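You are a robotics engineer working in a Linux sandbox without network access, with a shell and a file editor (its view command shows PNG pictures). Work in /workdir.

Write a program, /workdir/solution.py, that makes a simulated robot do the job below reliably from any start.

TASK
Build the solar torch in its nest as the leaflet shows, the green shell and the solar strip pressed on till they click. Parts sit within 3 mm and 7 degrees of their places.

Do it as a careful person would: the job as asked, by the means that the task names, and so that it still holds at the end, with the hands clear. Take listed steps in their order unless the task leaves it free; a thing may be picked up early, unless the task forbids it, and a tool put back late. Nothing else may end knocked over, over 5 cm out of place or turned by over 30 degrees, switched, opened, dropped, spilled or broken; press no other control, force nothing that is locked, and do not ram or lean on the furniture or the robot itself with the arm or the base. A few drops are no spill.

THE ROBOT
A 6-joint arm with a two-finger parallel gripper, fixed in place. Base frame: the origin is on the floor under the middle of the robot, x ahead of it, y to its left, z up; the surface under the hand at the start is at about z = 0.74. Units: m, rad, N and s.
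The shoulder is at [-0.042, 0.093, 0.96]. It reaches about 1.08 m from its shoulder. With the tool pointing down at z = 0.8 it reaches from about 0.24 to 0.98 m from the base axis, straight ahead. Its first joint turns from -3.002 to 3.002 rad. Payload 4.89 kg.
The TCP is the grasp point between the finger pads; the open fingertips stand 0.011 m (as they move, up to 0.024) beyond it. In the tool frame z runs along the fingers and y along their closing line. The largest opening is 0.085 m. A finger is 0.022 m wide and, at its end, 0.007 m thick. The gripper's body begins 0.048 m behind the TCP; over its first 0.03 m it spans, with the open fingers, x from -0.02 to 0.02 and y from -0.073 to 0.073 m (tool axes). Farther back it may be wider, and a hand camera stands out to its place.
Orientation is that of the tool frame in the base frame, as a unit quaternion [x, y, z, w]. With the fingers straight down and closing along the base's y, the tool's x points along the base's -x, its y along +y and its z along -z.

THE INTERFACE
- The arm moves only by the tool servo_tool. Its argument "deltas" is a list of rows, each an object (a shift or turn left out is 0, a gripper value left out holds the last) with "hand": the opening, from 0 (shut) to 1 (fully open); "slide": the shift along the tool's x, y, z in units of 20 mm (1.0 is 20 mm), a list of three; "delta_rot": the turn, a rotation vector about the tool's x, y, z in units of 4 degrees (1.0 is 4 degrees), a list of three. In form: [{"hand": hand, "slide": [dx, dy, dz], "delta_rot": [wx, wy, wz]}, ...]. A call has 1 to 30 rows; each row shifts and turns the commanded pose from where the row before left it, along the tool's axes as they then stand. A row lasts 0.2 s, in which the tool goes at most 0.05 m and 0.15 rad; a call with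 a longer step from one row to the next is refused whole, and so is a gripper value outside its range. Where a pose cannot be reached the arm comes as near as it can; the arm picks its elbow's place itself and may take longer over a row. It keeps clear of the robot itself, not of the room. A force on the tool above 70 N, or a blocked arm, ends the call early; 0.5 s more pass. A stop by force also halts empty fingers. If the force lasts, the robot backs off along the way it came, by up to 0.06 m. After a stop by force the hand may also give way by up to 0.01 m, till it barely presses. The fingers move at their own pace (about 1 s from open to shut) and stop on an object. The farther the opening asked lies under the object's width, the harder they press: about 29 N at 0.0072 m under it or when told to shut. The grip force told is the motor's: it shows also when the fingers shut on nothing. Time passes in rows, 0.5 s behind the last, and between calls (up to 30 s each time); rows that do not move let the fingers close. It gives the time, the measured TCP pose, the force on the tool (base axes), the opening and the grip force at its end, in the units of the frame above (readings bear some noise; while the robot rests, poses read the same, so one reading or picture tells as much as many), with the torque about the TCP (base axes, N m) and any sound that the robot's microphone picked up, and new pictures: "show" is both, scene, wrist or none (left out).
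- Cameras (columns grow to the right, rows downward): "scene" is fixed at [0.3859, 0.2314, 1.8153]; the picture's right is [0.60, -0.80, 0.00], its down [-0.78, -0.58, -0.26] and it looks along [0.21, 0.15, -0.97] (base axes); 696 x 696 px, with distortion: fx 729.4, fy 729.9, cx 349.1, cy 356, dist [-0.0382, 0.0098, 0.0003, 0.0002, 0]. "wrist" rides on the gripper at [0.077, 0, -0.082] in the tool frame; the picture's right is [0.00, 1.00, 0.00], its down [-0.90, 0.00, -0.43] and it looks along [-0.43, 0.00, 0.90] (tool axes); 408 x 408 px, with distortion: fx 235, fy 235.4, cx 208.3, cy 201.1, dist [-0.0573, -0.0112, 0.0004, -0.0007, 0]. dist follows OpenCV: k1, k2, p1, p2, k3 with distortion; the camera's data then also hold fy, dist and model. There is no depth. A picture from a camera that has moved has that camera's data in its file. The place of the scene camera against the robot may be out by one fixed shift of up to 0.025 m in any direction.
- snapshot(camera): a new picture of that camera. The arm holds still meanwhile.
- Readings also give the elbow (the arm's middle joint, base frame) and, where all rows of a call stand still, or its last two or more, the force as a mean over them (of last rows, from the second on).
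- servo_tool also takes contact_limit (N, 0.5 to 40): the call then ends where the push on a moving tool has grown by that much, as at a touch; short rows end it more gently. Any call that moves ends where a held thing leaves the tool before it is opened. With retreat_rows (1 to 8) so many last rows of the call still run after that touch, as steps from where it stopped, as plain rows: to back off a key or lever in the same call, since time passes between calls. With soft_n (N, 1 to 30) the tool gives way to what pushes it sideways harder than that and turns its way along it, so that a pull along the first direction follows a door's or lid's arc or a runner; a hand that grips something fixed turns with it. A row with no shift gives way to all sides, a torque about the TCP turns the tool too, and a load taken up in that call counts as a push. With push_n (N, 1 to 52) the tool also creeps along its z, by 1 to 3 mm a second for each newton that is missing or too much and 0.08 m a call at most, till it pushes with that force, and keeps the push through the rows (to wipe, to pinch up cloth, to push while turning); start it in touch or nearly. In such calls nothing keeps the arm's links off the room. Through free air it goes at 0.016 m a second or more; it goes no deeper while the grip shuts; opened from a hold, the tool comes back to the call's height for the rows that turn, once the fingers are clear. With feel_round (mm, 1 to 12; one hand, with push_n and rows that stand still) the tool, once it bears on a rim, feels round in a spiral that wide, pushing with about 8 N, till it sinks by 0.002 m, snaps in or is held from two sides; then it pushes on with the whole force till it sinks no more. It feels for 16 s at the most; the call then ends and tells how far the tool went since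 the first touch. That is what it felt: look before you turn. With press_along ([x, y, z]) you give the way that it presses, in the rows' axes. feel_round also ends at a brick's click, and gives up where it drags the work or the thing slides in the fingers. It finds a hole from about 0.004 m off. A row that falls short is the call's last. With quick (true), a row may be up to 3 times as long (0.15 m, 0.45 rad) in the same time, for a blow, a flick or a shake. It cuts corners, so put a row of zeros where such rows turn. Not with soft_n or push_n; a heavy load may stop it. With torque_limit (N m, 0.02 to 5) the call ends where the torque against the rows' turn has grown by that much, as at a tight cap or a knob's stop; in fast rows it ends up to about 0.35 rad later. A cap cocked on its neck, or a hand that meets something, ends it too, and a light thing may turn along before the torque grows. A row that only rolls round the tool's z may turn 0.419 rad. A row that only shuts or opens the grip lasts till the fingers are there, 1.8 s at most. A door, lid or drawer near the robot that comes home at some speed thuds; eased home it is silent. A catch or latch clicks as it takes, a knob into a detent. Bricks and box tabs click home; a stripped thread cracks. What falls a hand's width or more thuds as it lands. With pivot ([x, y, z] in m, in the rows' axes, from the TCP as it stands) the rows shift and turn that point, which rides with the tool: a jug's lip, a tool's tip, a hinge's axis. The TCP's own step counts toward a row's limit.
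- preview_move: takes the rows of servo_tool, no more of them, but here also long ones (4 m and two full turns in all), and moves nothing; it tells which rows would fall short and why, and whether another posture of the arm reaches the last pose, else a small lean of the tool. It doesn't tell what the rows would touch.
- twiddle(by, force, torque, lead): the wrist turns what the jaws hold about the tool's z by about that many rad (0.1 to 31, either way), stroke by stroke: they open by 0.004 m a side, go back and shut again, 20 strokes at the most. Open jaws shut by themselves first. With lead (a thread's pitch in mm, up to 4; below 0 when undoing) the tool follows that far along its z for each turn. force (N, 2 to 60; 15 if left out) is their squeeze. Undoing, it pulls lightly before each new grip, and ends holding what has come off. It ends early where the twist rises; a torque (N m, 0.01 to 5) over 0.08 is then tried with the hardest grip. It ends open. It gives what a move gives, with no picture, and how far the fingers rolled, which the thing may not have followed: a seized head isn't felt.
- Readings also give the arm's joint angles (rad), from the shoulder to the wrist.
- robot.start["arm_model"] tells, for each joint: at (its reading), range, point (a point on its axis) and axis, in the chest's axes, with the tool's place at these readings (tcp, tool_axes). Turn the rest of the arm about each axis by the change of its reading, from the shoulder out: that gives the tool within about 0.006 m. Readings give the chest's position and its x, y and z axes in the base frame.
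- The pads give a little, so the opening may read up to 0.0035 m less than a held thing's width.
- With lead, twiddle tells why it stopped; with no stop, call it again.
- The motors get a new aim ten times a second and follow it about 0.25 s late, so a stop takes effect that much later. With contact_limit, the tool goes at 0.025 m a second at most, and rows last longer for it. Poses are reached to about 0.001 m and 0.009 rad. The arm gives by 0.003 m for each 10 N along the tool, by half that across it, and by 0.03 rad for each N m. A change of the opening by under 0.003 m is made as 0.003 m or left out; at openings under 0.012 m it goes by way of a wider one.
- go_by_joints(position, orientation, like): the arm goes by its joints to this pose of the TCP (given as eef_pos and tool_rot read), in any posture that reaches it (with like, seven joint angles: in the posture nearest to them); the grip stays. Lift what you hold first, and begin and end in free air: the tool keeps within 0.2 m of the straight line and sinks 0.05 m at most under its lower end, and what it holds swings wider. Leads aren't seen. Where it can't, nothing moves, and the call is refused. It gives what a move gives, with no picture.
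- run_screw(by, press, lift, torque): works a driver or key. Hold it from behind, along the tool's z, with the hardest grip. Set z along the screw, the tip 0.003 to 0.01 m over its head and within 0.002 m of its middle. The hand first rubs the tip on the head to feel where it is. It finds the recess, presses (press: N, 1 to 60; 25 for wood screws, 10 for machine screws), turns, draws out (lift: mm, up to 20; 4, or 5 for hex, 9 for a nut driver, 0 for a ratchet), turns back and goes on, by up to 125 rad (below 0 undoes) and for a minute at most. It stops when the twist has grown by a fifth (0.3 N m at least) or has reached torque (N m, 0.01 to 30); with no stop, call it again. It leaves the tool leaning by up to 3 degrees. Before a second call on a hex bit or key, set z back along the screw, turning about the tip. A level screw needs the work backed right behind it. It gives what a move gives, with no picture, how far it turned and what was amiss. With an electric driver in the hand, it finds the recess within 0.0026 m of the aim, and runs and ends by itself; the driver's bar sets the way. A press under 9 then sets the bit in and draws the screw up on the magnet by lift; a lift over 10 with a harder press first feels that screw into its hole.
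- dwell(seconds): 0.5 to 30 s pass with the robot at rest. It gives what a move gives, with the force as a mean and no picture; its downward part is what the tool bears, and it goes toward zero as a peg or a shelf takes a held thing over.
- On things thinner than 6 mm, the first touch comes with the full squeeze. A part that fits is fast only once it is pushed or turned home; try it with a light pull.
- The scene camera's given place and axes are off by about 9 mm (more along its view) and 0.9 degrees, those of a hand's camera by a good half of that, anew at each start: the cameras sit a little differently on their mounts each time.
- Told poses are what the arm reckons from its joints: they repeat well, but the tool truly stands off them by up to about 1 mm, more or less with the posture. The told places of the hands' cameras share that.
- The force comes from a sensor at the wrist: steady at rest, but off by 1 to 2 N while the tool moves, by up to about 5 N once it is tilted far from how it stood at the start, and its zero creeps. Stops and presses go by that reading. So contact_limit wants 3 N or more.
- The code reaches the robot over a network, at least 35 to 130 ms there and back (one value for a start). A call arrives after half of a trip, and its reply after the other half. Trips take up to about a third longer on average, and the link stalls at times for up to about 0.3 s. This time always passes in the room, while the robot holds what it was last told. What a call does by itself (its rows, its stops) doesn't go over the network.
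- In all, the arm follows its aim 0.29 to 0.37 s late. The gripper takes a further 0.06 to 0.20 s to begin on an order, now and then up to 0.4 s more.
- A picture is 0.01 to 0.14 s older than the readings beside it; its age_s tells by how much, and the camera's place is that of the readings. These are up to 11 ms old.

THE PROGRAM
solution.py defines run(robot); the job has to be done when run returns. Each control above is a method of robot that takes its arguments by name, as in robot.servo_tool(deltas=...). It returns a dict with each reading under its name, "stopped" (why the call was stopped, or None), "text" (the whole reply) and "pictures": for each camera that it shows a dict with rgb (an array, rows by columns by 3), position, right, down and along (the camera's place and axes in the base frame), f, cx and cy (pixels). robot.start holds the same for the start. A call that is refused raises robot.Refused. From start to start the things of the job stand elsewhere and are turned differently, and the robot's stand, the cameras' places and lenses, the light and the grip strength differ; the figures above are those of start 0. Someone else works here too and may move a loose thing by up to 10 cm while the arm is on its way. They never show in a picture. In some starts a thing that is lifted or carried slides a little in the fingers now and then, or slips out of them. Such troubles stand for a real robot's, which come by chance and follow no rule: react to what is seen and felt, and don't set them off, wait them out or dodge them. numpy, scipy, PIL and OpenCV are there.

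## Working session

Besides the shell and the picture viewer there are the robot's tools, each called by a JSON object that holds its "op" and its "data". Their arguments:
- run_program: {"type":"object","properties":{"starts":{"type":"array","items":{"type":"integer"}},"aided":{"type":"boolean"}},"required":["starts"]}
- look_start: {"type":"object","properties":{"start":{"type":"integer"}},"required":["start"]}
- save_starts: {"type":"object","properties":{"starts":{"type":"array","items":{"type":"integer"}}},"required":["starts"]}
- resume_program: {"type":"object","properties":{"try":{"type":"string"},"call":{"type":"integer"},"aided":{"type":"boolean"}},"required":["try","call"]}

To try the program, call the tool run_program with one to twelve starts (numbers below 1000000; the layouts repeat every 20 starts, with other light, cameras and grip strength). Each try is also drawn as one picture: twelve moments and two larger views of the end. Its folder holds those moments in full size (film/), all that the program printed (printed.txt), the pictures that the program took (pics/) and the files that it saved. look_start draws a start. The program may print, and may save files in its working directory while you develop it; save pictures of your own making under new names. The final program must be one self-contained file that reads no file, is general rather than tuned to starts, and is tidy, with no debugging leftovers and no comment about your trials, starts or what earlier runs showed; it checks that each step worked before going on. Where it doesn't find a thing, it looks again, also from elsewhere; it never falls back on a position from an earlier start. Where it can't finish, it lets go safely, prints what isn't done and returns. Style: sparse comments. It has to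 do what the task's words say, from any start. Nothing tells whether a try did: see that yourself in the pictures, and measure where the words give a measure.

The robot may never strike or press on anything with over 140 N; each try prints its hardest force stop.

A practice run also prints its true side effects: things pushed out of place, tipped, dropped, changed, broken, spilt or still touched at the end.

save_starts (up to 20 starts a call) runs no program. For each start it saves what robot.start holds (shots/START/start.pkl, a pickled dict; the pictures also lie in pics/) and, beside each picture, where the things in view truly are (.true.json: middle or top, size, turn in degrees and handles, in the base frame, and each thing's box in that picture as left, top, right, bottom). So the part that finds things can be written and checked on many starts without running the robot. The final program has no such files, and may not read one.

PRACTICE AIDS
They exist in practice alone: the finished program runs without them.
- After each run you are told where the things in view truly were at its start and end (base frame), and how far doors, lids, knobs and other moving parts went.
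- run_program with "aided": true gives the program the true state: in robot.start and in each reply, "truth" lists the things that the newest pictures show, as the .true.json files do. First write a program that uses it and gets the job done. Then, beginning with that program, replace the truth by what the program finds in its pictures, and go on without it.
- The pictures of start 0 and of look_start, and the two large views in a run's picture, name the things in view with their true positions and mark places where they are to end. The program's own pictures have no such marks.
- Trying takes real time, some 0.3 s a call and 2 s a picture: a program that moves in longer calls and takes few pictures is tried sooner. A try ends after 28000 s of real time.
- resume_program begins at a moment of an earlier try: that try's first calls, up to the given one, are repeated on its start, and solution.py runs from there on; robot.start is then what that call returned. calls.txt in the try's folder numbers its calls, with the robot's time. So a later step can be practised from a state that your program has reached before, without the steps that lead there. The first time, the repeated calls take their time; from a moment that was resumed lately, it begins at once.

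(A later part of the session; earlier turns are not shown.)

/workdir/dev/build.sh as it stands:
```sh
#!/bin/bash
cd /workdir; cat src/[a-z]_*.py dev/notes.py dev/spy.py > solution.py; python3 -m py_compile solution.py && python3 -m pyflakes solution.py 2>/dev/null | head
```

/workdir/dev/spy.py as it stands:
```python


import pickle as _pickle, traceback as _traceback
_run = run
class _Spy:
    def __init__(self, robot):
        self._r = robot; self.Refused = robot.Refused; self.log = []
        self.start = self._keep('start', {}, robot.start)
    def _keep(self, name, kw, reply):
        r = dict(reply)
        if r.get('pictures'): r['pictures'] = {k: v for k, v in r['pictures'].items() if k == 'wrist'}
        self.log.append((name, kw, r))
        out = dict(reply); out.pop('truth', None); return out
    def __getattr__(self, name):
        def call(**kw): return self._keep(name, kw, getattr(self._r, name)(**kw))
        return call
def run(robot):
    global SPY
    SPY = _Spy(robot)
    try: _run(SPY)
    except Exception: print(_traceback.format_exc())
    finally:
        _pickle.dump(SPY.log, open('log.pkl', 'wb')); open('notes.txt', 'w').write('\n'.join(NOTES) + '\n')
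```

```bash
cd /workdir; cat src/f_bench.py
```

```text
# ---------------------------------------------------------------- finding things and moving among them

class Trouble(Exception):
    """Something went amiss that another attempt may mend."""


def best(found):
    return max(found, key=lambda item: item[0], default=(-1, None))


class Bench:
    """Knows where the things are and keeps the arm clear of them."""

    HIGH = 0.33  # over the top, above everything that stands on it
    LOOSE = 0.033  # height of the tallest loose part

    def __init__(self, robot):
        self.arm = Arm(robot)
        self.scene = robot.start["pictures"]["scene"]
        self.parts = make_parts()
        self.nest, self.rack, self.leaflet = Thing("nest", nest()), Thing("rack", rack()), Thing("leaflet", leaflet())
        self.walls = Thing("walls", None)
        self.top, self.bounds = 0.74, None
        self.held = self.in_hand = None
        self.surveys = 0

    def others(self, *but):
        things = [self.nest, self.rack, self.leaflet, self.walls, *self.parts]
        return [thing for thing in things if thing.pose is not None and thing not in but]

    def clearance(self, tool, gap, things, floor=0.0):
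        """The least distance of the arm and its load from the things, and from a floor over the top."""
        points = arm_points(tool, gap)
        if self.held:
            points = np.vstack([points, apply(tool @ self.in_hand, self.held.model.skin(6 * MM))])
        return min([points[:, 2].min() - self.top - floor] + [t.model.distance(apply(inv(t.pose), points)) for t in things])

    def free(self, tool, gap):
        return reachable(tool) and self.clearance(tool, gap, self.others(), self.LOOSE) > 0.01

    def move(self, *goals, **options):
        if not self.arm.go(*goals, **options):
            raise Trouble(self.arm.reply["stopped"])

    def travel(self, goal, gap=None, **options):
        """Goes up, across as low as is free, and down to the goal."""
        start, gaps = self.arm.aim, {self.arm.gap, gap or self.arm.gap}
        for height in np.arange(min(start[2, 3], goal[2, 3]), self.top + 0.4, 0.01):
            a, b = (raised(pose, max(height - pose[2, 3], 0)) for pose in (start, goal))
            if all(self.free(pose, g) for pose in [a, b] + way(a, [b], 0.02) for g in gaps):
                if gap is not None:
                    self.move(a)
                return self.move(a, a, b, b, goal, gap=gap, **options)
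        raise Trouble("there is no free way")

    def picture(self, tool):
        self.travel(tool, None if self.arm.gap > 0.08 else OPEN, rest=1, show=True)
        return self.arm.view()

    def look(self, point, turn, distance=0.16, tilt=0):
        """A picture of the point, from as near to the given turn off its bearing and the tilt (degrees) as is free."""
        changes = product((0, 20, -20, 40, -40, 70, -70), (0, 15, -15, -30, -45), (0, 0.025, 0.05, 0.09, 0.14))
        for yaw, lean, extra in sorted(changes, key=lambda c: abs(c[0]) / 40 + abs(c[1]) / 20 + c[2] / 0.04):
            tool = pointing(point, bearing(point) + (turn + yaw) * DEG, (tilt + lean) * DEG)
            tool = tool @ frame(-apply(self.arm.mount, (distance + extra) * Z))
            if self.free(tool, OPEN):
                return self.picture(tool)
        raise Trouble("there is no place to look from")

    def overlook(self, point, turn, tilt):
        """A picture from high up, with the wrist over the point."""
        centre = (*point[:2], self.top + self.HIGH + 0.242 * np.cos(tilt * DEG))
        tool = pointing(centre, bearing(point) + turn * DEG, tilt * DEG) @ frame(0.242 * Z)
        self.rise()
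        return self.picture(tool)

    def rise(self):
        for height in np.arange(self.top + self.HIGH - self.arm.aim[2, 3], 0.01, -0.02):
            if reachable(raised(self.arm.aim, height)):
                return self.move(raised(self.arm.aim, height))

    def find_nest(self):
        """Looks from over the middle of what the scene camera shows of the bench."""
        scene = View(self.scene, frame(9 * Z), OPEN, frame(-9 * Z) @ camera_pose(self.scene))
        plan = Plan([scene], (*scene.eye[:2], self.top), 1.5, 0.02, [])
        middle = plan.points[plan.bare.ravel()].mean(0)
        found = []
        for tilt, turn in product((30, 10), (0, 90, -90, 150)):
            view = self.overlook(middle, turn, tilt)
            plan = Plan([view], (*view.eye[:2], self.top), 0.5, 0.006, [])
            for point in blobs(self.nest, plan)[:4]:
                pose = search(self.nest, [view], point, 0.04, [], [Z], 1)[0][1]
                for way_round in (pose, pose @ frame(turn=np.pi * Z)):
                    found.append(fit(self.nest.model, [view], way_round, [], (5, 5, 1), (0.1, 0.1, 3))[::-1])
            quality, self.nest.pose = best(found)
            note("nest", quality)
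            if quality > 0.74:
                return
        if quality < 0.55:
            raise Trouble("the nest was not found")

    def panorama(self):
        """Pictures of the whole bench, from other sides each time."""
        turns = np.arange(-150, 151, 60) + (0, 15, -15)[self.surveys % 3] * np.array([0, 1, 1, 1, 1, 0])
        self.surveys += 1
        return [self.overlook(self.nest.middle, turn, 35) for turn in turns[::1 if roll_of(self.arm.aim) > 0 else -1]]

    def find_furniture(self, views):
        """The bench's edges, the walls to its left and behind it, and the leaflet that stands behind the nest."""
        plan = Plan(views, self.nest.pose[:3, 3], 0.8, 0.008, [self.nest])
        _, labels, stats, _ = cv2.connectedComponentsWithStats(cv2.morphologyEx(np.uint8(plan.bare), cv2.MORPH_OPEN, np.ones((5, 5))))
        points = apply(inv(self.nest.pose), plan.points[labels.ravel() == 1 + stats[1:, cv2.CC_STAT_AREA].argmax()])
        self.bounds = points.min(0)[:2], points.max(0)[:2]
        self.walls.model, self.walls.pose = corner(self.bounds[0][0] / MM, self.bounds[1][1] / MM), self.nest.pose
        found, others = [], self.others(self.leaflet)
        for x, y in product((-0.12, 0.12), (0.18, 0.28)):
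            point = apply(self.nest.pose, (x, y, 0))
            near = nearest(views, point)
            poses = [self.leaflet.resting(Z, yaw_of(self.nest.pose) + yaw * DEG, point) for yaw in range(-36, 37, 6)]
            pose = match_colours(self.leaflet, near, poses, 0.15, others, 40)[0][2]
            found.append(refine(self.leaflet, near, refine(self.leaflet, near, pose, others)[1], others))
        self.leaflet.pose = best(found)[1]
        note("leaflet", [f[2:] for f in found], self.bounds)

    def calibrate(self):
        stations = [(135, 0, -0.06), (45, 20, 0.06), (-45, 0, 0.06), (-135, 20, -0.06)][::1 if roll_of(self.arm.aim) < 0 else -1]
        views = [self.look(apply(self.nest.pose, (x, 0, 0.015)), turn, 0.19, tilt) for turn, tilt, x in stations]
        # All views share this matrix, so the earlier ones are corrected too.
        self.arm.mount[:], self.nest.pose, quality = calibrate(self.nest, views)
        self.top = self.nest.pose[2, 3]
        note("calibrated", quality, self.nest.pose[:3, 3], yaw_of(self.nest.pose) / DEG)
        if quality < 0.5:
            raise Trouble("the camera could not be calibrated")
        return views

    def on_bench(self, point):
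        local = apply(inv(self.nest.pose), point)[:2]
        return (local > self.bounds[0]).all() and (local < self.bounds[1]).all()

    def find(self, things, views):
        """Places the things by their colours and shapes, the large ones first."""
        for thing in things:
            thing.pose = None
        for thing in sorted(things, key=lambda t: -t.model.radius):
            others, radius = self.others(), thing.model.radius
            plan = Plan(views, self.nest.pose[:3, 3] + 0.008 * Z, 0.72, max(radius / 12, 0.003), others)
            found = []
            for point in [p - 0.008 * Z for p in blobs(thing, plan) if self.on_bench(p)][:4]:
                merit, pose, *more = search(thing, nearest(views, point), point, 0.6 * radius + 0.005, others, thing.ups)[0]
                found.append((merit - 0.4 * sum(np.linalg.norm(point - p) < 0.02 for p in thing.refuted), pose, *more))
                if found[-1][0] > 0.95:
                    break
            thing.pose = best(found)[1]
            note("find", thing, [f[2:] for f in found])

    def racked(self, part):
        return self.rack.pose @ frame(np.array(RACK_PLACES[part.name]) * MM)

    def survey(self):
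        """Finds everything, and calibrates the camera on the way."""
        self.arm.mount = find_mount(self.arm.view())
        self.find_nest()
        views = self.panorama()
        self.find_furniture(views)
        views += self.calibrate()
        self.find([self.rack], views)
        if self.rack.pose is None:
            raise Trouble("the rack was not found")
        strip, shares = self.parts[-1], []
        for self.rack.pose in (self.rack.pose, self.rack.pose @ frame(turn=np.pi * Z)):
            near = nearest(views, self.rack.middle)
            shares.append((match_colours(strip, near, [self.racked(strip)], 0.015, self.others())[0][1], self.rack.pose))
        self.rack.pose = best(shares)[1]
        note("rack", [s[0] for s in shares])
        for part in self.parts:
            part.pose = self.racked(part) if part.name in RACK_PLACES else None
        self.find([part for part in self.parts if part.pose is None], views)
```

```bash
cd /workdir; cat src/g_job.py
```

```text
# ---------------------------------------------------------------- the job

@dataclass
class Grip:
    """The tool's pose on a part that lies at pose, with the part's width and the opening to come with."""

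    tool: np.ndarray
    pose: np.ndarray
    width: float
    opening: float

    def at(self, pose):
        return pose @ inv(self.pose) @ self.tool


class Job(Bench):
    def __init__(self, robot):
        super().__init__(robot)
        self.lower, self.lens, self.green, self.strip = (self.parts[i] for i in (0, -3, -2, -1))
        self.done, self.grip = [], None

    def seat(self, part):
        if part is self.lower:
            return self.nest.pose @ frame(PARTING * Z)
        return (self.green if part is self.strip else self.lower).pose @ frame(np.array(part.seat) * MM)

    def seated(self, part):
        seat = self.seat(part)
        off = inv(seat) @ part.like(part.pose, seat)
        shift = apply(off, part.model.middle) - part.model.middle
        shift[2] -= np.clip(shift[2], 0, {self.green: 1, self.strip: 2.7}.get(part, 0) * MM)
        note("off seat", part, shift / MM, turn_of(off) / DEG)
        return np.linalg.norm(shift) < 2 * MM and np.linalg.norm(turn_of(off)) < 5 * DEG

    # ---- looking

    def adjust(self, thing, views, shift, turn):
        pose, quality = fit(thing.model, views, thing.pose, self.others(thing), shift, turn, axes=thing.pose[:3, :3])
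        note("adjust", thing, quality, (inv(thing.pose) @ pose)[:3, 3] / MM, turn_of(inv(thing.pose) @ pose) / DEG)
        if quality > 0.3:
            thing.pose = pose

    def inspect(self, part):
        """Fixes the part's pose from two close pictures."""
        if part.pose is None:
            self.find([part], self.panorama())
        if part.pose is None:
            raise Trouble("it was not found")
        point, distance = part.middle, 0.14 + 0.7 * part.model.radius
        side = 1 if roll_of(self.arm.aim) < 0 else -1
        views = [self.look(point, side * turn, distance) for turn in (45, -45)]
        if np.linalg.norm(point - self.rack.middle) < 0.13:
            self.adjust(self.rack, views, (2, 2, 0.05), (0.02, 0.02, 0.5))
        if np.linalg.norm(point - self.nest.middle) < 0.11 and self.done and self.green not in self.done:
            self.adjust(self.lower, views, (0.5, 0.5, 0.3), (2, 0.1, 0.3))
        others, found = self.others(part), []
        if part.foot[2] > self.top + 0.004:
            found.append(settle(part, views, part.pose, others))
            if part is not self.lens:
                found.append(refine(part, views, part.pose, others, 4))
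        if best(found)[0] < 0.7:
            found += search(part, views, np.r_[point[:2], self.top], 0.05, others, part.ups, 5)
        note("inspect", part, [f[2:] for f in found])
        merit, pose, *_ = best(found)
        if merit < 0.45:
            part.refuted.append(part.foot)
            part.pose = None
            raise Trouble("it is not where it was")
        part.pose = pose
        note("truth", part)
        return views

    # ---- choosing grips

    def fits(self, part, tool, width):
        """The widest opening with which the hand can come down to that pose, or None."""
        if not (reachable(tool) and reachable(raised(tool, 0.05)) and tool[2, 2] < -0.62 and abs(tool[2, 1]) < 0.4):
            return None
        others = self.others(part, self.lower) if np.linalg.norm(part.middle - self.seat(part)[:3, 3]) < 0.005 else self.others(part)
        for opening in (width + 14 * MM, width + 9 * MM, width + 5 * MM):
            if all(self.clearance(raised(tool, h), gap, others, -1.5 * MM) > 1 * MM for h, gap in ((0, width), (0, opening), (0.02, opening))):
                return opening
        return None

    def direct_grip(self, part, pose):
        """A grip with which the part can go from that pose straight to its seat."""
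        seat, found = self.seat(part), []
        obstacles = [thing for thing in self.others(part, self.nest, *self.done) if thing is not self.rack]
        for rank, (x, y, z, turn, width) in enumerate(part.grips):
            width *= MM
            for same, flip in product(part.looks_like(pose), (0, 180)):
                local = pointing((x * MM, y * MM, z * MM + tip(width)), (turn + flip) * DEG)
                opening = self.fits(part, same @ local, width)
                if opening and reachable(seat @ local) and self.clearance(seat @ local, opening, obstacles) > 2 * MM:
                    rolls = np.array([roll_of(tool) for tool in (self.arm.aim, same @ local, seat @ local)])
                    cost = rank + 0.2 * np.abs(np.diff(rolls)).sum() - 250 * (opening - width) + 20 * (same @ local)[2, 2]
                    found.append((-cost, Grip(same @ local, same, width, opening)))
        return best(found)[1]

    def free_spot(self, part):
        """A clear place on the bench, near the front of the nest."""
        spots = sorted(product(np.arange(-0.3, 0.31, 0.03), np.arange(-0.26, -0.09, 0.03)), key=lambda s: np.hypot(s[0], s[1] + 0.1))
        points = [apply(self.nest.pose, (x, y, 0)) for x, y in spots]
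        points = [p for p in points if np.linalg.norm((p - SHOULDER)[:2]) > 0.42]

        def room(point):
            least = min(t.model.distance(apply(inv(t.pose), [point + 0.005 * Z]), 0.2) for t in self.others(part))
            return min(least - part.model.radius, 0.05)

        return max(points, key=room)

    def detour(self, part):
        """A grip from any side, and a pose to set the part down in from which it can be taken better."""
        spot = self.free_spot(part)
        rests = [[part.resting(up, yaw * DEG, spot) for yaw in range(0, 360, 15)] for up in part.ups]
        if part.name in RACK_PLACES:
            rests.insert(0, part.looks_like(self.racked(part), True))
        ways = sorted(product((0, 15, -15, 30, -30, 38, -38, 45, -45), (0, 15, -15, 30, -30), (9, 5, 2)),
                      key=lambda w: abs(w[0]) / 30 + abs(w[1]) / 10 - w[2] / 5)
        grips = []
        for (tilt, skew, depth), (middle, axis, width), same, sign in product(ways, part.holds, part.looks_like(part.pose), (1, -1)):
            y = frame(turn=skew * DEG * Z)[:3, :3] @ same[:3, :3] @ axis * sign
            width = width * MM + abs(np.sin(skew * DEG)) * part.model.radius
            tool = from_axes(apply(same, np.array(middle) * MM), y, unit(y * y[2] - Z)) @ frame(turn=tilt * DEG * Y)
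            tool = tool @ frame((depth * MM - tip(width)) * Z)
            opening = abs(y[2]) < 0.4 and self.fits(part, tool, width)
            if opening and gripper(round(opening / MM)).distance(apply(inv(tool) @ same, part.model.skin(3 * MM))) > 0:
                grips.append(Grip(tool, same, width, opening))
        for poses, grip in product(rests, grips):
            for pose in sorted(poses, key=lambda p: abs(roll_of(grip.at(p)) - roll_of(grip.tool))):
                changed = poses is rests[0] or pose[2, :3] @ grip.pose[2, :3] < 0.9 or pose[2, 2] > 0.8
                if changed and self.fits(part, grip.at(pose), grip.width):
                    return grip, pose
        raise Trouble("there is no way to take it")

    # ---- handling

    def holding(self):
        return 0.5 * self.grip.width < self.arm.gap < self.grip.width + 0.006

    def check_hold(self):
        if not self.holding():
            raise Trouble("it left the fingers")

    def descend(self, tool, limit=5):
        """Goes gently down to the pose or a touch; gives the height left."""
        self.arm.go(tool, step=0.004, contact_limit=limit)
        return self.arm.pose[2, 3] - tool[2, 3]

    def pick(self, part, grip, views):
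        self.travel(raised(grip.tool, 0.035), grip.opening, rest=1, show=True)
        view, others = self.arm.view(), self.others(part)
        before = min(fit(part.model, [v], grip.pose, others, (1, 1, 0.1), (0.1, 0.1, 1))[1] for v in views)
        now = fit(part.model, [view], grip.pose, others, (1, 1, 0.1), (0.1, 0.1, 1))
        note("hover", part, before, now[1], (inv(grip.pose) @ now[0])[:3, 3] / MM)
        if now[1] < 0.45 * before:
            raise Trouble("it has been moved")
        if self.descend(grip.tool, 6) > 2.5 * MM:
            raise Trouble("something is in the fingers' way")
        slip = (inv(grip.tool) @ self.arm.pose)[:3, 3] * (1, 0, 1)
        self.arm.hand(0)
        self.grip, self.held, self.in_hand, part.pose = grip, part, frame(-slip) @ inv(grip.tool) @ grip.pose, None
        note("gripped", part, self.arm.gap / MM, slip / MM, grip.opening / MM)
        self.check_hold()
        self.move(raised(self.arm.aim, 0.025), step=0.013)
        self.check_hold()

    def look_in_hand(self):
        """Follows a slide of the held part, from the newest picture."""
        view, found = self.arm.view(), []
        for drop in (0, 3, 6, 9):
            pose = raised(view.tool @ self.in_hand, -drop * MM)
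            pose, quality = fit(self.held.model, [view], pose, [], (0.08, 0.03, 2), (0.03, 1, 0.03), axes=view.tool[:3, :3])
            slide = np.linalg.norm(apply(pose, self.held.model.middle) - apply(view.tool @ self.in_hand, self.held.model.middle))
            found.append((quality - 12 * slide, inv(view.tool) @ pose))
        note("in hand", self.held, [(f[0], (f[1] - self.in_hand)[2, 3] / MM) for f in found])
        merit, pose = best(found)
        if merit > 0.25:
            note("slid", (pose - self.in_hand)[:3, 3] / MM, turn_of(pose @ inv(self.in_hand)) / DEG)
            self.in_hand = pose

    def put(self, pose, lead, floor=-1.0):
        """Lowers the held part into its place, feeling about where it catches; floor is the fingertips' limit."""
        part = self.held
        self.travel(pose @ frame((lead + 0.014) * Z) @ inv(self.in_hand), rest=1, show=True)
        self.check_hold()
        self.look_in_hand()
        note("truth", part)
        for x, y in [(0, 0), (1, 0), (-1, 0), (0, 1), (0, -1), (1, 1), (-1, -1), (1, -1), (-1, 1)]:
            def tool(height):
                return pose @ frame((1.3 * x * MM, 1.3 * y * MM, height)) @ inv(self.in_hand)

            lowest = floor - apply(tool(0), tip(self.arm.gap) * Z)[2]
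            self.move(tool(max(lead, lowest) + 4 * MM), step=0.01)
            left = self.descend(tool(max(lowest, -2.5 * MM)), 8 if part is self.lower else 5)
            self.check_hold()
            height = left + max(lowest, -2.5 * MM)
            note("down", part, (x, y), height / MM, lowest / MM, (inv(tool(0)) @ self.arm.pose)[:3, 3] / MM, bool(self.arm.reply["stopped"]))
            if height < max(1.8 * MM + 0.3 * lead, lowest + 1.2 * MM):
                return self.release(pose)
            self.move(raised(self.arm.aim, max(lead - height, 0) + 4 * MM), step=0.01)
        raise Trouble("it does not go in")

    def release(self, pose):
        part, self.held = self.held, None
        part.pose = pose
        self.arm.hand(max(self.grip.width + 9 * MM, 13 * MM))
        self.move(raised(self.arm.aim, 0.02), step=0.01)

    def press(self, part):
        """Presses the part on with the shut fingers till it clicks."""
        spot = apply(part.pose, (0, 0, part.model.high[2]) if part is self.strip else (-0.0114, 0, 0.017))
        tools = [pointing(spot + tip(0) * Z, yaw_of(part.pose) + flip) for flip in (0, np.pi)]
        tool = min(filter(reachable, tools), key=lambda t: abs(roll_of(t) - roll_of(self.arm.aim)))
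        self.travel(raised(tool, 0.012), 0.0, rest=3)
        self.arm.sounds.clear()
        left = self.descend(raised(tool, -0.006), 4)
        note("touch", left / MM - 6)
        for force in (22, 28, 34, 42):
            if not self.clicked():
                self.arm.go(rest=7, push_n=force, touching=True)
                note("push", force, (inv(tool) @ self.arm.pose)[:3, 3] / MM, self.arm.sounds)
        self.arm.aim = self.arm.pose
        self.move(raised(self.arm.aim, 0.02), step=0.01)
        if not self.clicked():
            raise Trouble("it does not click")

    def clicked(self):
        return any(word in sound for sound in self.arm.sounds for word in ("snap", "click"))

    def let_go(self):
        """Sets down what is still held, and lifts the hand clear."""
        part = self.held
        if part:
            self.arm.hand(0)
            now = self.arm.pose @ self.in_hand
            middle = apply(now, part.model.middle)
            if self.holding():
                spot = self.free_spot(part)
                pose = moved(now, spot - np.r_[middle[:2], apply(now, part.model.points)[:, 2].min()])
                self.travel(raised(pose @ inv(self.in_hand), 0.02))
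                self.descend(raised(pose @ inv(self.in_hand), -0.012))
                self.check_hold()
                self.release(pose)
            else:
                self.held, part.pose = None, part.resting(part.ups[0], yaw_of(now), np.r_[middle[:2], self.top])
        self.arm.go(raised(self.arm.aim, 0.03), step=0.015)

    def step(self, part):
        """Brings the part one step nearer to its place; True once it is there."""
        views = self.inspect(part)
        if self.seated(part):
            if part in (self.green, self.strip):
                self.press(part)
                self.inspect(part)
                self.seated(part)
            return True
        grip = self.direct_grip(part, part.pose)
        if grip:
            self.pick(part, grip, views)
            self.put(self.seat(part), part.lead * MM, self.seat(part)[2, 3] + (part.floor - part.seat[2]) * MM)
        else:
            grip, pose = self.detour(part)
            note("detour", part, grip.tool[:3, 2], grip.width, pose[2, :3])
            self.pick(part, grip, views)
            self.put(pose, 10 * MM)
        return False

    def install(self, part):
        for _ in range(10):
            try:
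                if self.step(part):
                    return self.done.append(part)
            except Trouble as trouble:
                print(f"{part.name}: {trouble}")
                self.let_go()
        raise Trouble(f"the {part.name} could not be fitted")


def run(robot):
    job = Job(robot)
    try:
        job.survey()
        for part in job.parts:
            job.install(part)
        print("The torch is built.")
    except Trouble as trouble:
        print(f"Stopped: {trouble}. Not done:", ", ".join(part.name for part in job.parts if part not in job.done))
    job.rise()
```

```bash
cd /workdir; dev/build.sh; cat dev/lib.py
```

```text
import sys,pickle,time,glob,json; sys.path.insert(0,'/workdir/dev')
from mont import mont
exec(compile(''.join(open(f).read() for f in sorted(glob.glob('/workdir/src/[a-z]_*.py'))),'/workdir/dev/all.py','exec'))
open('/workdir/dev/all.py','w').write(''.join(open(f).read() for f in sorted(glob.glob('/workdir/src/[a-z]_*.py'))))
np.set_printoptions(precision=2,suppress=True,linewidth=200)
def load(run): return pickle.load(open(glob.glob(f'/workdir/runs/{run}*/log.pkl')[0],'rb'))
MOUNT0=frame((.0769,0,-.0815),(0,np.radians(-25.51),0))@frame(turn=(0,0,np.pi/2))
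FIX0=frame(np.array([1.80,-1.50,10.6])*MM,np.array([-7.3,1.2,-4.4])*MM)
def tool(r): return frame(r['eef_pos'],Rotation.from_quat(r['tool_rot']).as_rotvec())
def mk(r,mount=MOUNT0@FIX0):
    v=View(r['pictures']['wrist'],tool(r),r['finger_gap'],mount); v.rgb=r['pictures']['wrist']['rgb']; return v
def overlay(v,items,scale=2,crop=None,col=(0,0,255)):
    im=cv2.resize((255*(v.rgb[...,::-1]/255.)**.8).astype(np.uint8),None,fx=scale,fy=scale,interpolation=cv2.INTER_CUBIC)
    for m,P in items:
        pts,_=m.outline((inv(P)@v.pose)[:3,3],2.5/235); px=v.project(apply(inv(v.pose)@P,pts))
        for p in px[v.inside(px)]: cv2.circle(im,tuple(np.round(((p+.5)*scale-.5)*16).astype(int)),12,col,-1,cv2.LINE_AA,4)
    if crop is not None:
        c=(v.project(apply(inv(v.pose),[crop[0]]))[0]*scale).astype(int); r=int(crop[1]*scale)
        im=cv2.getRectSubPix(im,(2*r,2*r),tuple(map(float,c)))
    return im
def pr(P): return '%s %s'%(P[:3,3]*1e3,np.degrees(Rotation.from_matrix(P[:3,:3]).as_euler('xyz')))
TRUTH=pickle.load(open('/workdir/dev/truth.pkl','rb'))
def true_nest(s):
    t=TRUTH[s%20]['round lens']; return flat((*t['centre'][:2],.74),round(t['yaw']/45)*45*DEG)@frame((-.1805,.0396,0))
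def spy(run,s): return pickle.load(open(f'/workdir/runs/{run}_start{s}/log.pkl','rb'))
def told(r):
    c=r['pictures']['wrist']; return inv(tool(r))@from_axes(c['position'],unit(np.array(c['down'])),unit(np.array(c['along'])))
NAMES={'lower shell':'lower shell','pin block':'charging pin block','battery':'torch battery','circuit board':'circuit board','switch':'switch block','lamp cup':'lamp cup','lens':'round lens','green shell':'upper shell','solar strip':'solar strip','leaflet':'leaflet'}
```

{"op": "run_program", "data": {"starts": [0,1,3,4], "aided": true}}

```text
start 0: the program ran to its end; ended at 594 s after 183 calls; force stops 0; side effects: none; picture: runs/011_start0/film.png
truly, at the start (base frame, m): lower shell middle [0.568, 0.514, 0.75], turned -34.0 degrees; charging pin block middle [0.792, 0.212, 0.751], turned 149.0 degrees; torch battery middle [0.726, 0.336, 0.751], turned 118.0 degrees; circuit board middle [0.721, 0.454, 0.747], turned 61.0 degrees; switch block middle [0.661, 0.409, 0.75], turned -132.0 degrees; lamp cup middle [0.743, 0.173, 0.771], turned -135.0 degrees; round lens middle [0.699, 0.218, 0.771], turned -45.0 degrees; upper shell middle [0.506, 0.736, 0.754], turned 87.0 degrees; solar strip middle [0.818, 0.103, 0.76], turned -45.0 degrees
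truly, at the end (base frame, m): lower shell middle [0.599, 0.373, 0.767], turned -45.0 degrees; charging pin block middle [0.55, 0.421, 0.778], turned -46.0 degrees; torch battery middle [0.576, 0.396, 0.778], turned -45.0 degrees; circuit board middle [0.604, 0.368, 0.784], turned -45.0 degrees; switch block middle [0.622, 0.35, 0.777], turned -45.0 degrees; lamp cup middle [0.743, 0.173, 0.771], turned -135.0 degrees; round lens middle [0.699, 0.218, 0.771], turned -45.0 degrees; upper shell middle [0.506, 0.736, 0.754], turned 87.0 degrees; solar strip middle [0.818, 0.103, 0.76], turned -45.0 degrees
circuit board: stopped in row 2: the held thing left the tool; the commanded pose is now the measured one
switch: it has been moved
switch: there is no way to take it
switch: it is not where it was
switch: it is not where it was
switch: it is not where it was
switch: it is not where it was
switch: it is not where it was
switch: it is not where it was
switch: it is not where it was
Stopped: the switch could not be fitted. Not done: switch, lamp cup, lens, green shell, solar strip

start 1: the program ran to its end; ended at 735 s after 231 calls; force stops 0; side effects: none; picture: runs/011_start1/film.png
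truly, at the start (base frame, m): lower shell middle [0.534, 0.526, 0.75], turned -58.0 degrees; charging pin block middle [0.756, 0.413, 0.751], turned -110.0 degrees; torch battery middle [0.724, 0.119, 0.751], turned 115.0 degrees; circuit board middle [0.827, 0.283, 0.747], turned -18.0 degrees; switch block middle [0.603, 0.304, 0.75], turned 65.0 degrees; lamp cup middle [0.814, 0.173, 0.771], turned -135.0 degrees; round lens middle [0.769, 0.218, 0.771], turned -45.0 degrees; upper shell middle [0.485, 0.351, 0.754], turned -63.0 degrees; solar strip middle [0.882, 0.105, 0.76], turned -45.0 degrees
truly, at the end (base frame, m): lower shell middle [0.67, 0.373, 0.767], turned -45.0 degrees; charging pin block middle [0.62, 0.422, 0.778], turned -45.0 degrees; torch battery middle [0.647, 0.395, 0.778], turned -45.0 degrees; circuit board middle [0.674, 0.368, 0.784], turned -45.0 degrees; switch block middle [0.693, 0.351, 0.777], turned 135.0 degrees; lamp cup middle [0.814, 0.173, 0.771], turned -135.0 degrees; round lens middle [0.769, 0.218, 0.771], turned -45.0 degrees; upper shell middle [0.485, 0.351, 0.754], turned -63.0 degrees; solar strip middle [0.882, 0.105, 0.76], turned -45.0 degrees
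battery: stopped in row 19: the held thing left the tool; the commanded pose is now the measured one
switch: it is not where it was
switch: it is not where it was
switch: it is not where it was
switch: it is not where it was
switch: it is not where it was
switch: it is not where it was
switch: it is not where it was
switch: it is not where it was
switch: it is not where it was
Stopped: the switch could not be fitted. Not done: switch, lamp cup, lens, green shell, solar strip

start 3: the program ran to its end; ended at 505 s after 147 calls; force stops 0; side effects: none; picture: runs/011_start3/film.png
truly, at the start (base frame, m): lower shell middle [0.474, 0.016, 0.75], turned -110.0 degrees; charging pin block middle [0.462, -0.249, 0.751], turned -111.0 degrees; torch battery middle [0.688, -0.457, 0.751], turned 161.0 degrees; circuit board middle [0.51, -0.269, 0.747], turned -7.0 degrees; switch block middle [0.747, 0.033, 0.75], turned -23.0 degrees; lamp cup middle [0.548, -0.503, 0.771], turned 180.0 degrees; round lens middle [0.548, -0.44, 0.771], turned -90.0 degrees; upper shell middle [0.637, 0.004, 0.754], turned -59.0 degrees; solar strip middle [0.548, -0.595, 0.76], turned -83.0 degrees; leaflet middle [0.869, -0.275, 0.873], turned -86.0 degrees
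truly, at the end (base frame, m): lower shell middle [0.589, -0.26, 0.767], turned -90.0 degrees; charging pin block middle [0.589, -0.19, 0.778], turned -91.0 degrees; torch battery middle [0.589, -0.227, 0.778], turned -90.0 degrees; circuit board middle [0.59, -0.27, 0.786], turned -98.0 degrees; switch block middle [0.589, -0.291, 0.777], turned -90.0 degrees; lamp cup middle [0.548, -0.503, 0.771], turned 180.0 degrees; round lens middle [0.548, -0.44, 0.771], turned -90.0 degrees; upper shell middle [0.637, 0.004, 0.754], turned -59.0 degrees; solar strip middle [0.548, -0.595, 0.76], turned -83.0 degrees
switch: it is not where it was
switch: there is no way to take it
switch: it is not where it was
switch: there is no way to take it
switch: it is not where it was
switch: it is not where it was
switch: it is not where it was
switch: there is no way to take it
switch: it is not where it was
Stopped: the switch could not be fitted. Not done: switch, lamp cup, lens, green shell, solar strip

start 4: the program ran to its end; ended at 689 s after 239 calls; force stops 0; side effects: none; picture: runs/011_start4/film.png
truly, at the start (base frame, m): lower shell middle [0.419, 0.311, 0.75], turned -70.0 degrees; charging pin block middle [0.837, 0.241, 0.751], turned 138.0 degrees; torch battery middle [0.719, 0.371, 0.751], turned 109.0 degrees; circuit board middle [0.861, 0.166, 0.747], turned 73.0 degrees; switch block middle [0.604, 0.218, 0.75], turned -23.0 degrees; lamp cup middle [0.849, 0.067, 0.771], turned -135.0 degrees; round lens middle [0.805, 0.112, 0.771], turned -45.0 degrees; upper shell middle [0.541, 0.531, 0.754], turned -61.0 degrees; solar strip middle [0.918, -0.001, 0.76], turned -45.0 degrees
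truly, at the end (base frame, m): lower shell middle [0.706, 0.267, 0.767], turned -45.0 degrees; upper shell middle [0.705, 0.266, 0.794], turned -45.0 degrees; solar strip middle [0.696, 0.274, 0.798], turned -45.0 degrees; leaflet middle [0.974, 0.385, 0.873], turned -42.0 degrees
switch: it is not where it was
solar strip: it left the fingers
solar strip: it is not where it was
solar strip: it was not found
solar strip: it was not found
solar strip: it was not found
solar strip: it was not found
solar strip: it was not found
solar strip: it was not found
solar strip: it was not found
Stopped: the solar strip could not be fitted. Not done: solar strip
```

```bash
cd /workdir; cat runs/011_start4/notes.txt | cut -c1-220
```

```text
1 t4 nest 0.85
7 t30 leaflet [[0.658 0.177] [0.664 0.177] [0.80 0.153] [0.80 0.154]] [[-0.58 -0.39] [0.589 0.397]]
11 t49 calibrated 0.774 [0.706 0.266 0.739] -45.30
11 t49 find rack [[0.686 0.27]]
11 t49 rack [0.263 -0.74]
11 t49 find lower shell [[0.701 0.671]] err [-1.47 -6.72 3.00] yaw -3 tilt 180/5
11 t49 find green shell [[0.503 0.522]] err [0.494 0.434 -1.00] yaw 0 tilt 0/0
11 t49 find battery [[0.453 0.423] [0.235 -0.82] [0.455 -0.02]] err [-1.11 -0.44 -1.06] yaw -1 tilt 0/0
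11 t49 find pin block [[0.722 0.606]] err [-1.53 1.47 -1.56] yaw -1 tilt 0/0
11 t49 find circuit board [[0.642 0.301] [0.459 0.] [0.132 0.] [0.298 0.082]] err [-1.89 -0.57 -1.23] yaw 0 tilt 0/0
11 t49 find switch [[0.224 0.094] [0.397 0.072] [0.25 0.071] [0.106 -0.71]] err [-374.25 -87.88 -4.95] yaw 159 tilt 90/0
13 t79 inspect lower shell [[0.83 0.708] [0.633 0.72] [0.471 0.622] [0.289 0.529] [0.122 -0.10]]
13 t79 truth lower shell err [1.23 -0.17 -1.55] yaw 0 tilt 5/5
13 t79 off seat lower shell [-232.85 -173.03 -15.05] [0.395 -4.56 -24.55]
15 t85 hover lower shell 0.80 0.87 [0.076 -0.21 -0.04]
17 t89 gripped lower shell 36.70 [-0.00 -0.00 0.87] 56.00
19 t94 in hand lower shell [[0.496 0.145] [0.266 2.27] [0.174 6.88] [0.205 9.22]]
19 t94 slid [-0.11 0.016 0.145] [0.002 0.482 0.019]
19 t94 truth lower shell err [1.20 -0.50 -1.39] yaw -1 tilt 0/1
21 t97 down lower shell [0 0] 1.17 -9.59 [-0.05 0.249 -1.17] True
26 t108 inspect lower shell [[0.85 0.584] [0.85 0.679]]
26 t108 truth lower shell err [1.20 -0.83 -1.97] yaw -0 tilt 1/1
26 t108 off seat lower shell [-0.19 0.605 0.068] [0.90 0.03 -0.13]
28 t116 inspect pin block [[0.782 0.585] [0.315 0.465] [0.334 0.442] [0.307 0.382] [0.264 0.367]]
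28 t116 truth pin block err [-1.19 1.05 -1.15] yaw -0 tilt 0/0
28 t116 off seat pin block [180.74 73.94 -28.46] [-0.45 -1.46 -176.98]
30 t121 hover pin block 0.768 0.744 [0.148 0.046 0.001]
32 t124 gripped pin block 26.10 [0.221 0.00 -0.22] 40.00
35 t134 in hand pin block [[0.748 -0.03] [0.73 0.168] [0.108 6.70] [0.04 9.80]]
35 t134 slid [0.044 0.001 -0.03] [0. 0.267 0.]
35 t134 truth pin block err [1.00 -0.19 -0.66] yaw -1 tilt 1/1
37 t136 down pin block [0 0] 2.63 3.01 [0.156 0.668 -2.64] False
42 t149 adjust lower shell 0.387 [-0.03 0.094 0.023] [-0.21 0.071 -0.05]
42 t149 inspect pin block [[0.81 0.096] [0.81 0.104]]
42 t149 truth pin block err [0.382 -0.33 -0.06] yaw -1 tilt 1/1
42 t149 off seat pin block [0.303 -2.07 1.61] [0.416 0.676 -0.23]
44 t154 hover pin block 0.778 0.83 [-0.28 -0.07 0.]
46 t158 gripped pin block 26.10 [0.084 -0.00 0.515] 40.00
48 t161 in hand pin block [[0.529 0.611] [0.497 1.09] [0.225 6.40] [0.208 9.70]]
48 t161 slid [0.048 0.001 0.611] [-0. 0.279 -0.]
48 t161 truth pin block err [0.723 -0.05 -0.51] yaw -1 tilt 1/1
50 t163 down pin block [0 0] 1.22 -0.40 [0.598 -0.68 -1.23] False
55 t175 adjust lower shell 0.799 [0.134 -1.32 -0.10] [0.585 0.064 -0.18]
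55 t175 inspect pin block [[0.80 0.114] [0.80 0.133]]
55 t175 truth pin block err [1.08 -0.60 -0.37] yaw -1 tilt 0/1
55 t175 off seat pin block [-0.56 0.131 1.31] [-1.13 0.449 -0.12]
57 t182 adjust lower shell 0.84 [-0.45 0.055 0.374] [0.151 0.059 -0.01]
57 t182 inspect battery [[0.496 0.43] [0.462 0.128] [0.266 0.204] [0.294 0.162] [0.266 0.163]]
57 t182 truth battery err [-0.99 -0.38 -0.75] yaw 0 tilt 0/0
57 t182 off seat battery [-31.42 82.62 -29.30] [-0.00 1.88 154.72]
59 t188 hover battery 0.503 0.517 [-0.38 -0.02 0.001]
61 t192 gripped battery 26.10 [0.199 0.00 -0.07] 40.00
64 t203 in hand battery [[0.83 -0.26] [0.433 0.268] [0.119 4.84] [0.042 10.05]]
64 t203 slid [0.285 0.002 -0.26] [-0. 1.62 0.001]
64 t203 truth battery err [0.636 -0.51 -0.98] yaw 0 tilt 2/2
66 t205 down battery [0 0] 2.71 3.39 [-0.14 0.17 -2.71] False
71 t218 adjust lower shell 0.81 [0.38 -0.01 -0.24] [-0.67 0.005 0.386]
71 t218 inspect battery [[0.639 0.322] [0.589 0.365]]
71 t218 truth battery err [0.81 -0.17 -0.04] yaw -0 tilt 2/1
71 t218 off seat battery [0.081 0.484 0.87] [1.33 -0.98 -0.14]
73 t226 adjust rack 0.666 [-0.48 0.417 0.017] [0.002 0.006 0.082]
73 t226 inspect circuit board [[0.73 0.411] [0.436 0.413] [0.382 0.242] [0.373 0.216] [0.246 0.134]]
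73 t226 truth circuit board err [-1.36 -0.75 -1.14] yaw -0 tilt 0/0
73 t226 off seat circuit board [175.05 39.34 -37.87] [-0.35 0.767 117.81]
75 t232 hover circuit board 0.653 0.701 [0.023 0.266 -0.00]
77 t236 gripped circuit board 10.10 [-0.22 0.00 0.548] 24.00
79 t243 in hand circuit board [[0.433 -1.30] [0.269 1.05] [0.065 5.83] [0.166 10.22]]
79 t243 slid [-0.01 -0. -1.30] [-0. -0.13 0.]
79 t243 truth circuit board err [1.18 -0.62 0.254] yaw -0 tilt 1/0
81 t246 down circuit board [0 0] 1.75 0.539 [0.161 -0.18 -1.75] False
86 t257 adjust lower shell 0.83 [0.128 -0.13 -0.05] [1.67 -0.01 0.002]
86 t257 inspect circuit board [[0.739 0.181] [0.739 0.194]]
86 t257 truth circuit board err [0.90 -0.86 -0.3] yaw -0 tilt 2/3
86 t257 off seat circuit board [0.099 0.371 0.737] [-0.96 -0.11 0.095]
88 t266 adjust rack 0.749 [-0.25 0.496 -0.03] [0. 0.005 -0.05]
88 t266 inspect switch [[0.187 0.] [0.073 -0.81] [0.074 -0.85] [0.082 -0.86] [0.12 -0.94]]
88 t266 >>> switch: it is not where it was
96 t294 find switch [[0.526 0.314] [0.243 0.056] [0.286 0.] [0.299 0.]] err [0.132 1.26 -0.31] yaw 178 tilt 0/0
98 t307 inspect switch [[0.577 0.292] [0.558 0.134] [0.399 0.216] [0.196 0.193] [0.144 0.17]]
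98 t307 truth switch err [-0.54 0.636 0.352] yaw 179 tilt 0/0
98 t307 off seat switch [-68.48 -106.84 -21.53] [-2.53 0.493 20.83]
100 t312 hover switch 0.597 0.65 [-0.42 -0.31 -0.00]
102 t316 gripped switch 12.10 [0.464 0.00 0.015] 26.00
104 t320 in hand switch [[0.578 0.425] [0.309 2.31] [0.193 6.98] [0.218 7.09]]
104 t320 slid [-0.02 0. 0.425] [-0. -0.10 0.]
104 t320 truth switch err [1.22 -0.97 0.356] yaw -0 tilt 3/3
106 t322 down switch [0 0] 0.273 0.498 [0.356 0.205 -0.26] False
111 t334 adjust lower shell 0.83 [-0.08 0.15 0.078] [0.008 0.027 0.054]
111 t334 inspect switch [[0.676 -0.16] [0.611 -0.16] [0.404 0.012] [0.211 0.] [0.166 0.] [0.287 -0.13] [0.074 -0.60]]
111 t334 truth switch err [1.17 -0.29 -0.33] yaw 0 tilt 5/3
111 t334 off seat switch [-0.61 0.575 -0.10] [2.11 1.69 0.409]
113 t342 adjust rack 0.7 [0.317 -0.45 0.001] [0. 0.011 -0.02]
113 t342 inspect lamp cup [[0.779 0.578] [0.778 0.606]]
113 t342 truth lamp cup err [0.95 -0.56 -0.42] yaw 90 tilt 0/90
113 t342 off seat lamp cup [183.06 -38.64 -6.57] [-0. 0.261 -0.10]
115 t346 hover lamp cup 0.757 0.81 [0.002 -0.16 0.011]
117 t351 gripped lamp cup 40.60 [0.579 -0.00 0.56] 59.00
119 t354 in hand lamp cup [[0.498 0.434] [0.318 2.93] [0.22 5.50] [0.164 8.39]]
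119 t354 slid [0.02 0.002 0.434] [-0. -0.04 0.]
119 t354 truth lamp cup err [1.52 -0.73 -0.14] yaw -90 tilt 3/90
121 t357 down lamp cup [0 0] 2.86 2.63 [0.533 -0.00 -2.86] False
126 t368 adjust lower shell 0.78 [-0.11 0.104 0.038] [-0.33 -0.02 -0.09]
126 t368 inspect lamp cup [[0.74 0.231] [0.426 0.296]]
126 t368 truth lamp cup err [0.761 -0.66 0.287] yaw 97 tilt 3/90
126 t368 off seat lamp cup [-0.30 -0.26 0.468] [0. 0.97 0.655]
128 t376 adjust rack 0.719 [0.037 -0.14 0.011] [0.001 0.004 -0.05]
128 t376 inspect lens [[0.783 0.507]]
128 t376 truth lens err [0.93 -1.19 -1.01] yaw -0 tilt 0/90
128 t376 off seat lens [101.63 -38.59 -6.66] [-0. -0.21 -0.00]
130 t382 hover lens 0.765 0.86 [0.408 -0.01 -0.00]
132 t386 gripped lens 2.30 [-0.34 0.00 0.59] 16.30
134 t390 in hand lens [[0.723 -0.32] [0.629 2.52] [0.549 5.32] [0.433 8.51]]
134 t390 slid [0.001 0.003 -0.32] [0. -0.00 0.001]
134 t390 truth lens err [1.71 -1.49 -0.17] yaw -107 tilt 2/91
136 t392 down lens [0 0] 9.29 9.61 [-0.07 -0.05 -9.29] False
141 t404 adjust lower shell 0.791 [-0.18 0.088 0.105] [0.397 -0.01 -0.02]
141 t404 inspect lens [[0.346 0.16] [0.00 0.]]
141 t404 truth lens err [0.90 0.091 -0.54] yaw -57 tilt 2/88
141 t404 off seat lens [-0.25 0.444 0.267] [0. 0.337 -3.05]
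143 t413 inspect green shell [[0.631 0.694] [0.242 0.582] [0.223 0.36] [0.205 0.357] [0.071 -0.22]]
143 t413 truth green shell err [1.13 0.312 -0.58] yaw 0 tilt 0/0
143 t413 off seat green shell [-302.84 68.18 -42.72] [-2.73 -0.29 -15.63]
145 t418 hover green shell 0.603 0.669 [-0.49 -0.00 0.106]
147 t423 gripped green shell 36.70 [0.362 -0.00 -0.14] 56.00
149 t427 in hand green shell [[0.528 0.773] [0.481 2.09] [0.423 3.31] [0.126 7.59]]
149 t427 slid [-0.17 0.013 0.773] [-0.00 -0.26 0.005]
149 t427 truth green shell err [0.688 -0.33 -0.92] yaw -0 tilt 3/3
151 t430 down green shell [0 0] 0.98 -6.22 [0.049 0.084 -0.99] True
156 t442 adjust lower shell 0.82 [0.099 -0.02 -0.01] [-1.37 0. 0.149]
156 t442 inspect green shell [[0.611 0.48] [0.614 0.621]]
156 t442 truth green shell err [0.97 -0.16 -0.53] yaw -0 tilt 3/3
156 t442 off seat green shell [-0.00 -0.57 0.17] [1.87 -0.36 -0.02]
159 t449 touch 0.376
160 t452 push 22 [-0.64 1.83 1.22] [snap]
164 t462 adjust lower shell 0.86 [0.043 -0.05 -0.00] [-0.98 0.002 -0.07]
164 t462 inspect green shell [[0.593 0.466] [0.592 0.596]]
164 t462 truth green shell err [1.24 -0.37 -0.47] yaw -0 tilt 4/3
164 t462 off seat green shell [0.22 -0.99 0.00] [3.67 -0.12 0.086]
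166 t471 adjust rack 0.76 [-0.15 0.565 -0.02] [-0. 0.004 0.035]
166 t471 inspect solar strip [[0.652 0.353] [0.84 0.578]]
166 t471 truth solar strip err [1.31 -1.21 -1.52] yaw -0 tilt 1/0
166 t471 off seat solar strip [351.70 -39.44 -37.22] [-4.73 0.146 -0.03]
168 t475 hover solar strip 0.81 0.85 [0.587 -0.11 0.004]
170 t478 gripped solar strip 25.40 [-0.20 -0.00 0.734] 39.00
172 t483 in hand solar strip [[0.787 0.571] [0.709 0.85] [0.277 4.48] [0.203 8.61]]
172 t483 slid [-0.01 0.002 0.571] [-0. -0.22 0.006]
172 t483 truth solar strip err [0.86 -0.42 -0.94] yaw -0 tilt 4/4
174 t485 down solar strip [0 0] 4.45 3.63 [-0.31 0.232 -4.44] False
179 t497 inspect solar strip [[0.402 0.142] [0.725 0.171]]
179 t497 truth solar strip err [1.37 -1.90 -0.14] yaw -0 tilt 5/3
179 t497 off seat solar strip [0.324 3.11 0.00] [1.10 -0.09 -0.06]
181 t503 hover solar strip 0.655 0.543 [0.592 0.655 -0.05]
183 t507 gripped solar strip 0.00 [0.666 0.00 0.506] 39.00
183 t507 >>> solar strip: it left the fingers
188 t520 inspect solar strip [[0.031 0.] [0.00 0.] [0.00 0.] [0.00 0.]]
188 t520 >>> solar strip: it is not where it was
196 t549 find solar strip []
196 t549 >>> solar strip: it was not found
203 t572 find solar strip []
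203 t572 >>> solar strip: it was not found
210 t595 find solar strip []
210 t595 >>> solar strip: it was not found
217 t618 find solar strip []
217 t618 >>> solar strip: it was not found
224 t640 find solar strip []
224 t640 >>> solar strip: it was not found
231 t664 find solar strip []
231 t664 >>> solar strip: it was not found
238 t687 find solar strip []
238 t687 >>> solar strip: it was not found
239 t689 >>> Stopped: the solar strip could not be fitted. Not done: solar strip
```

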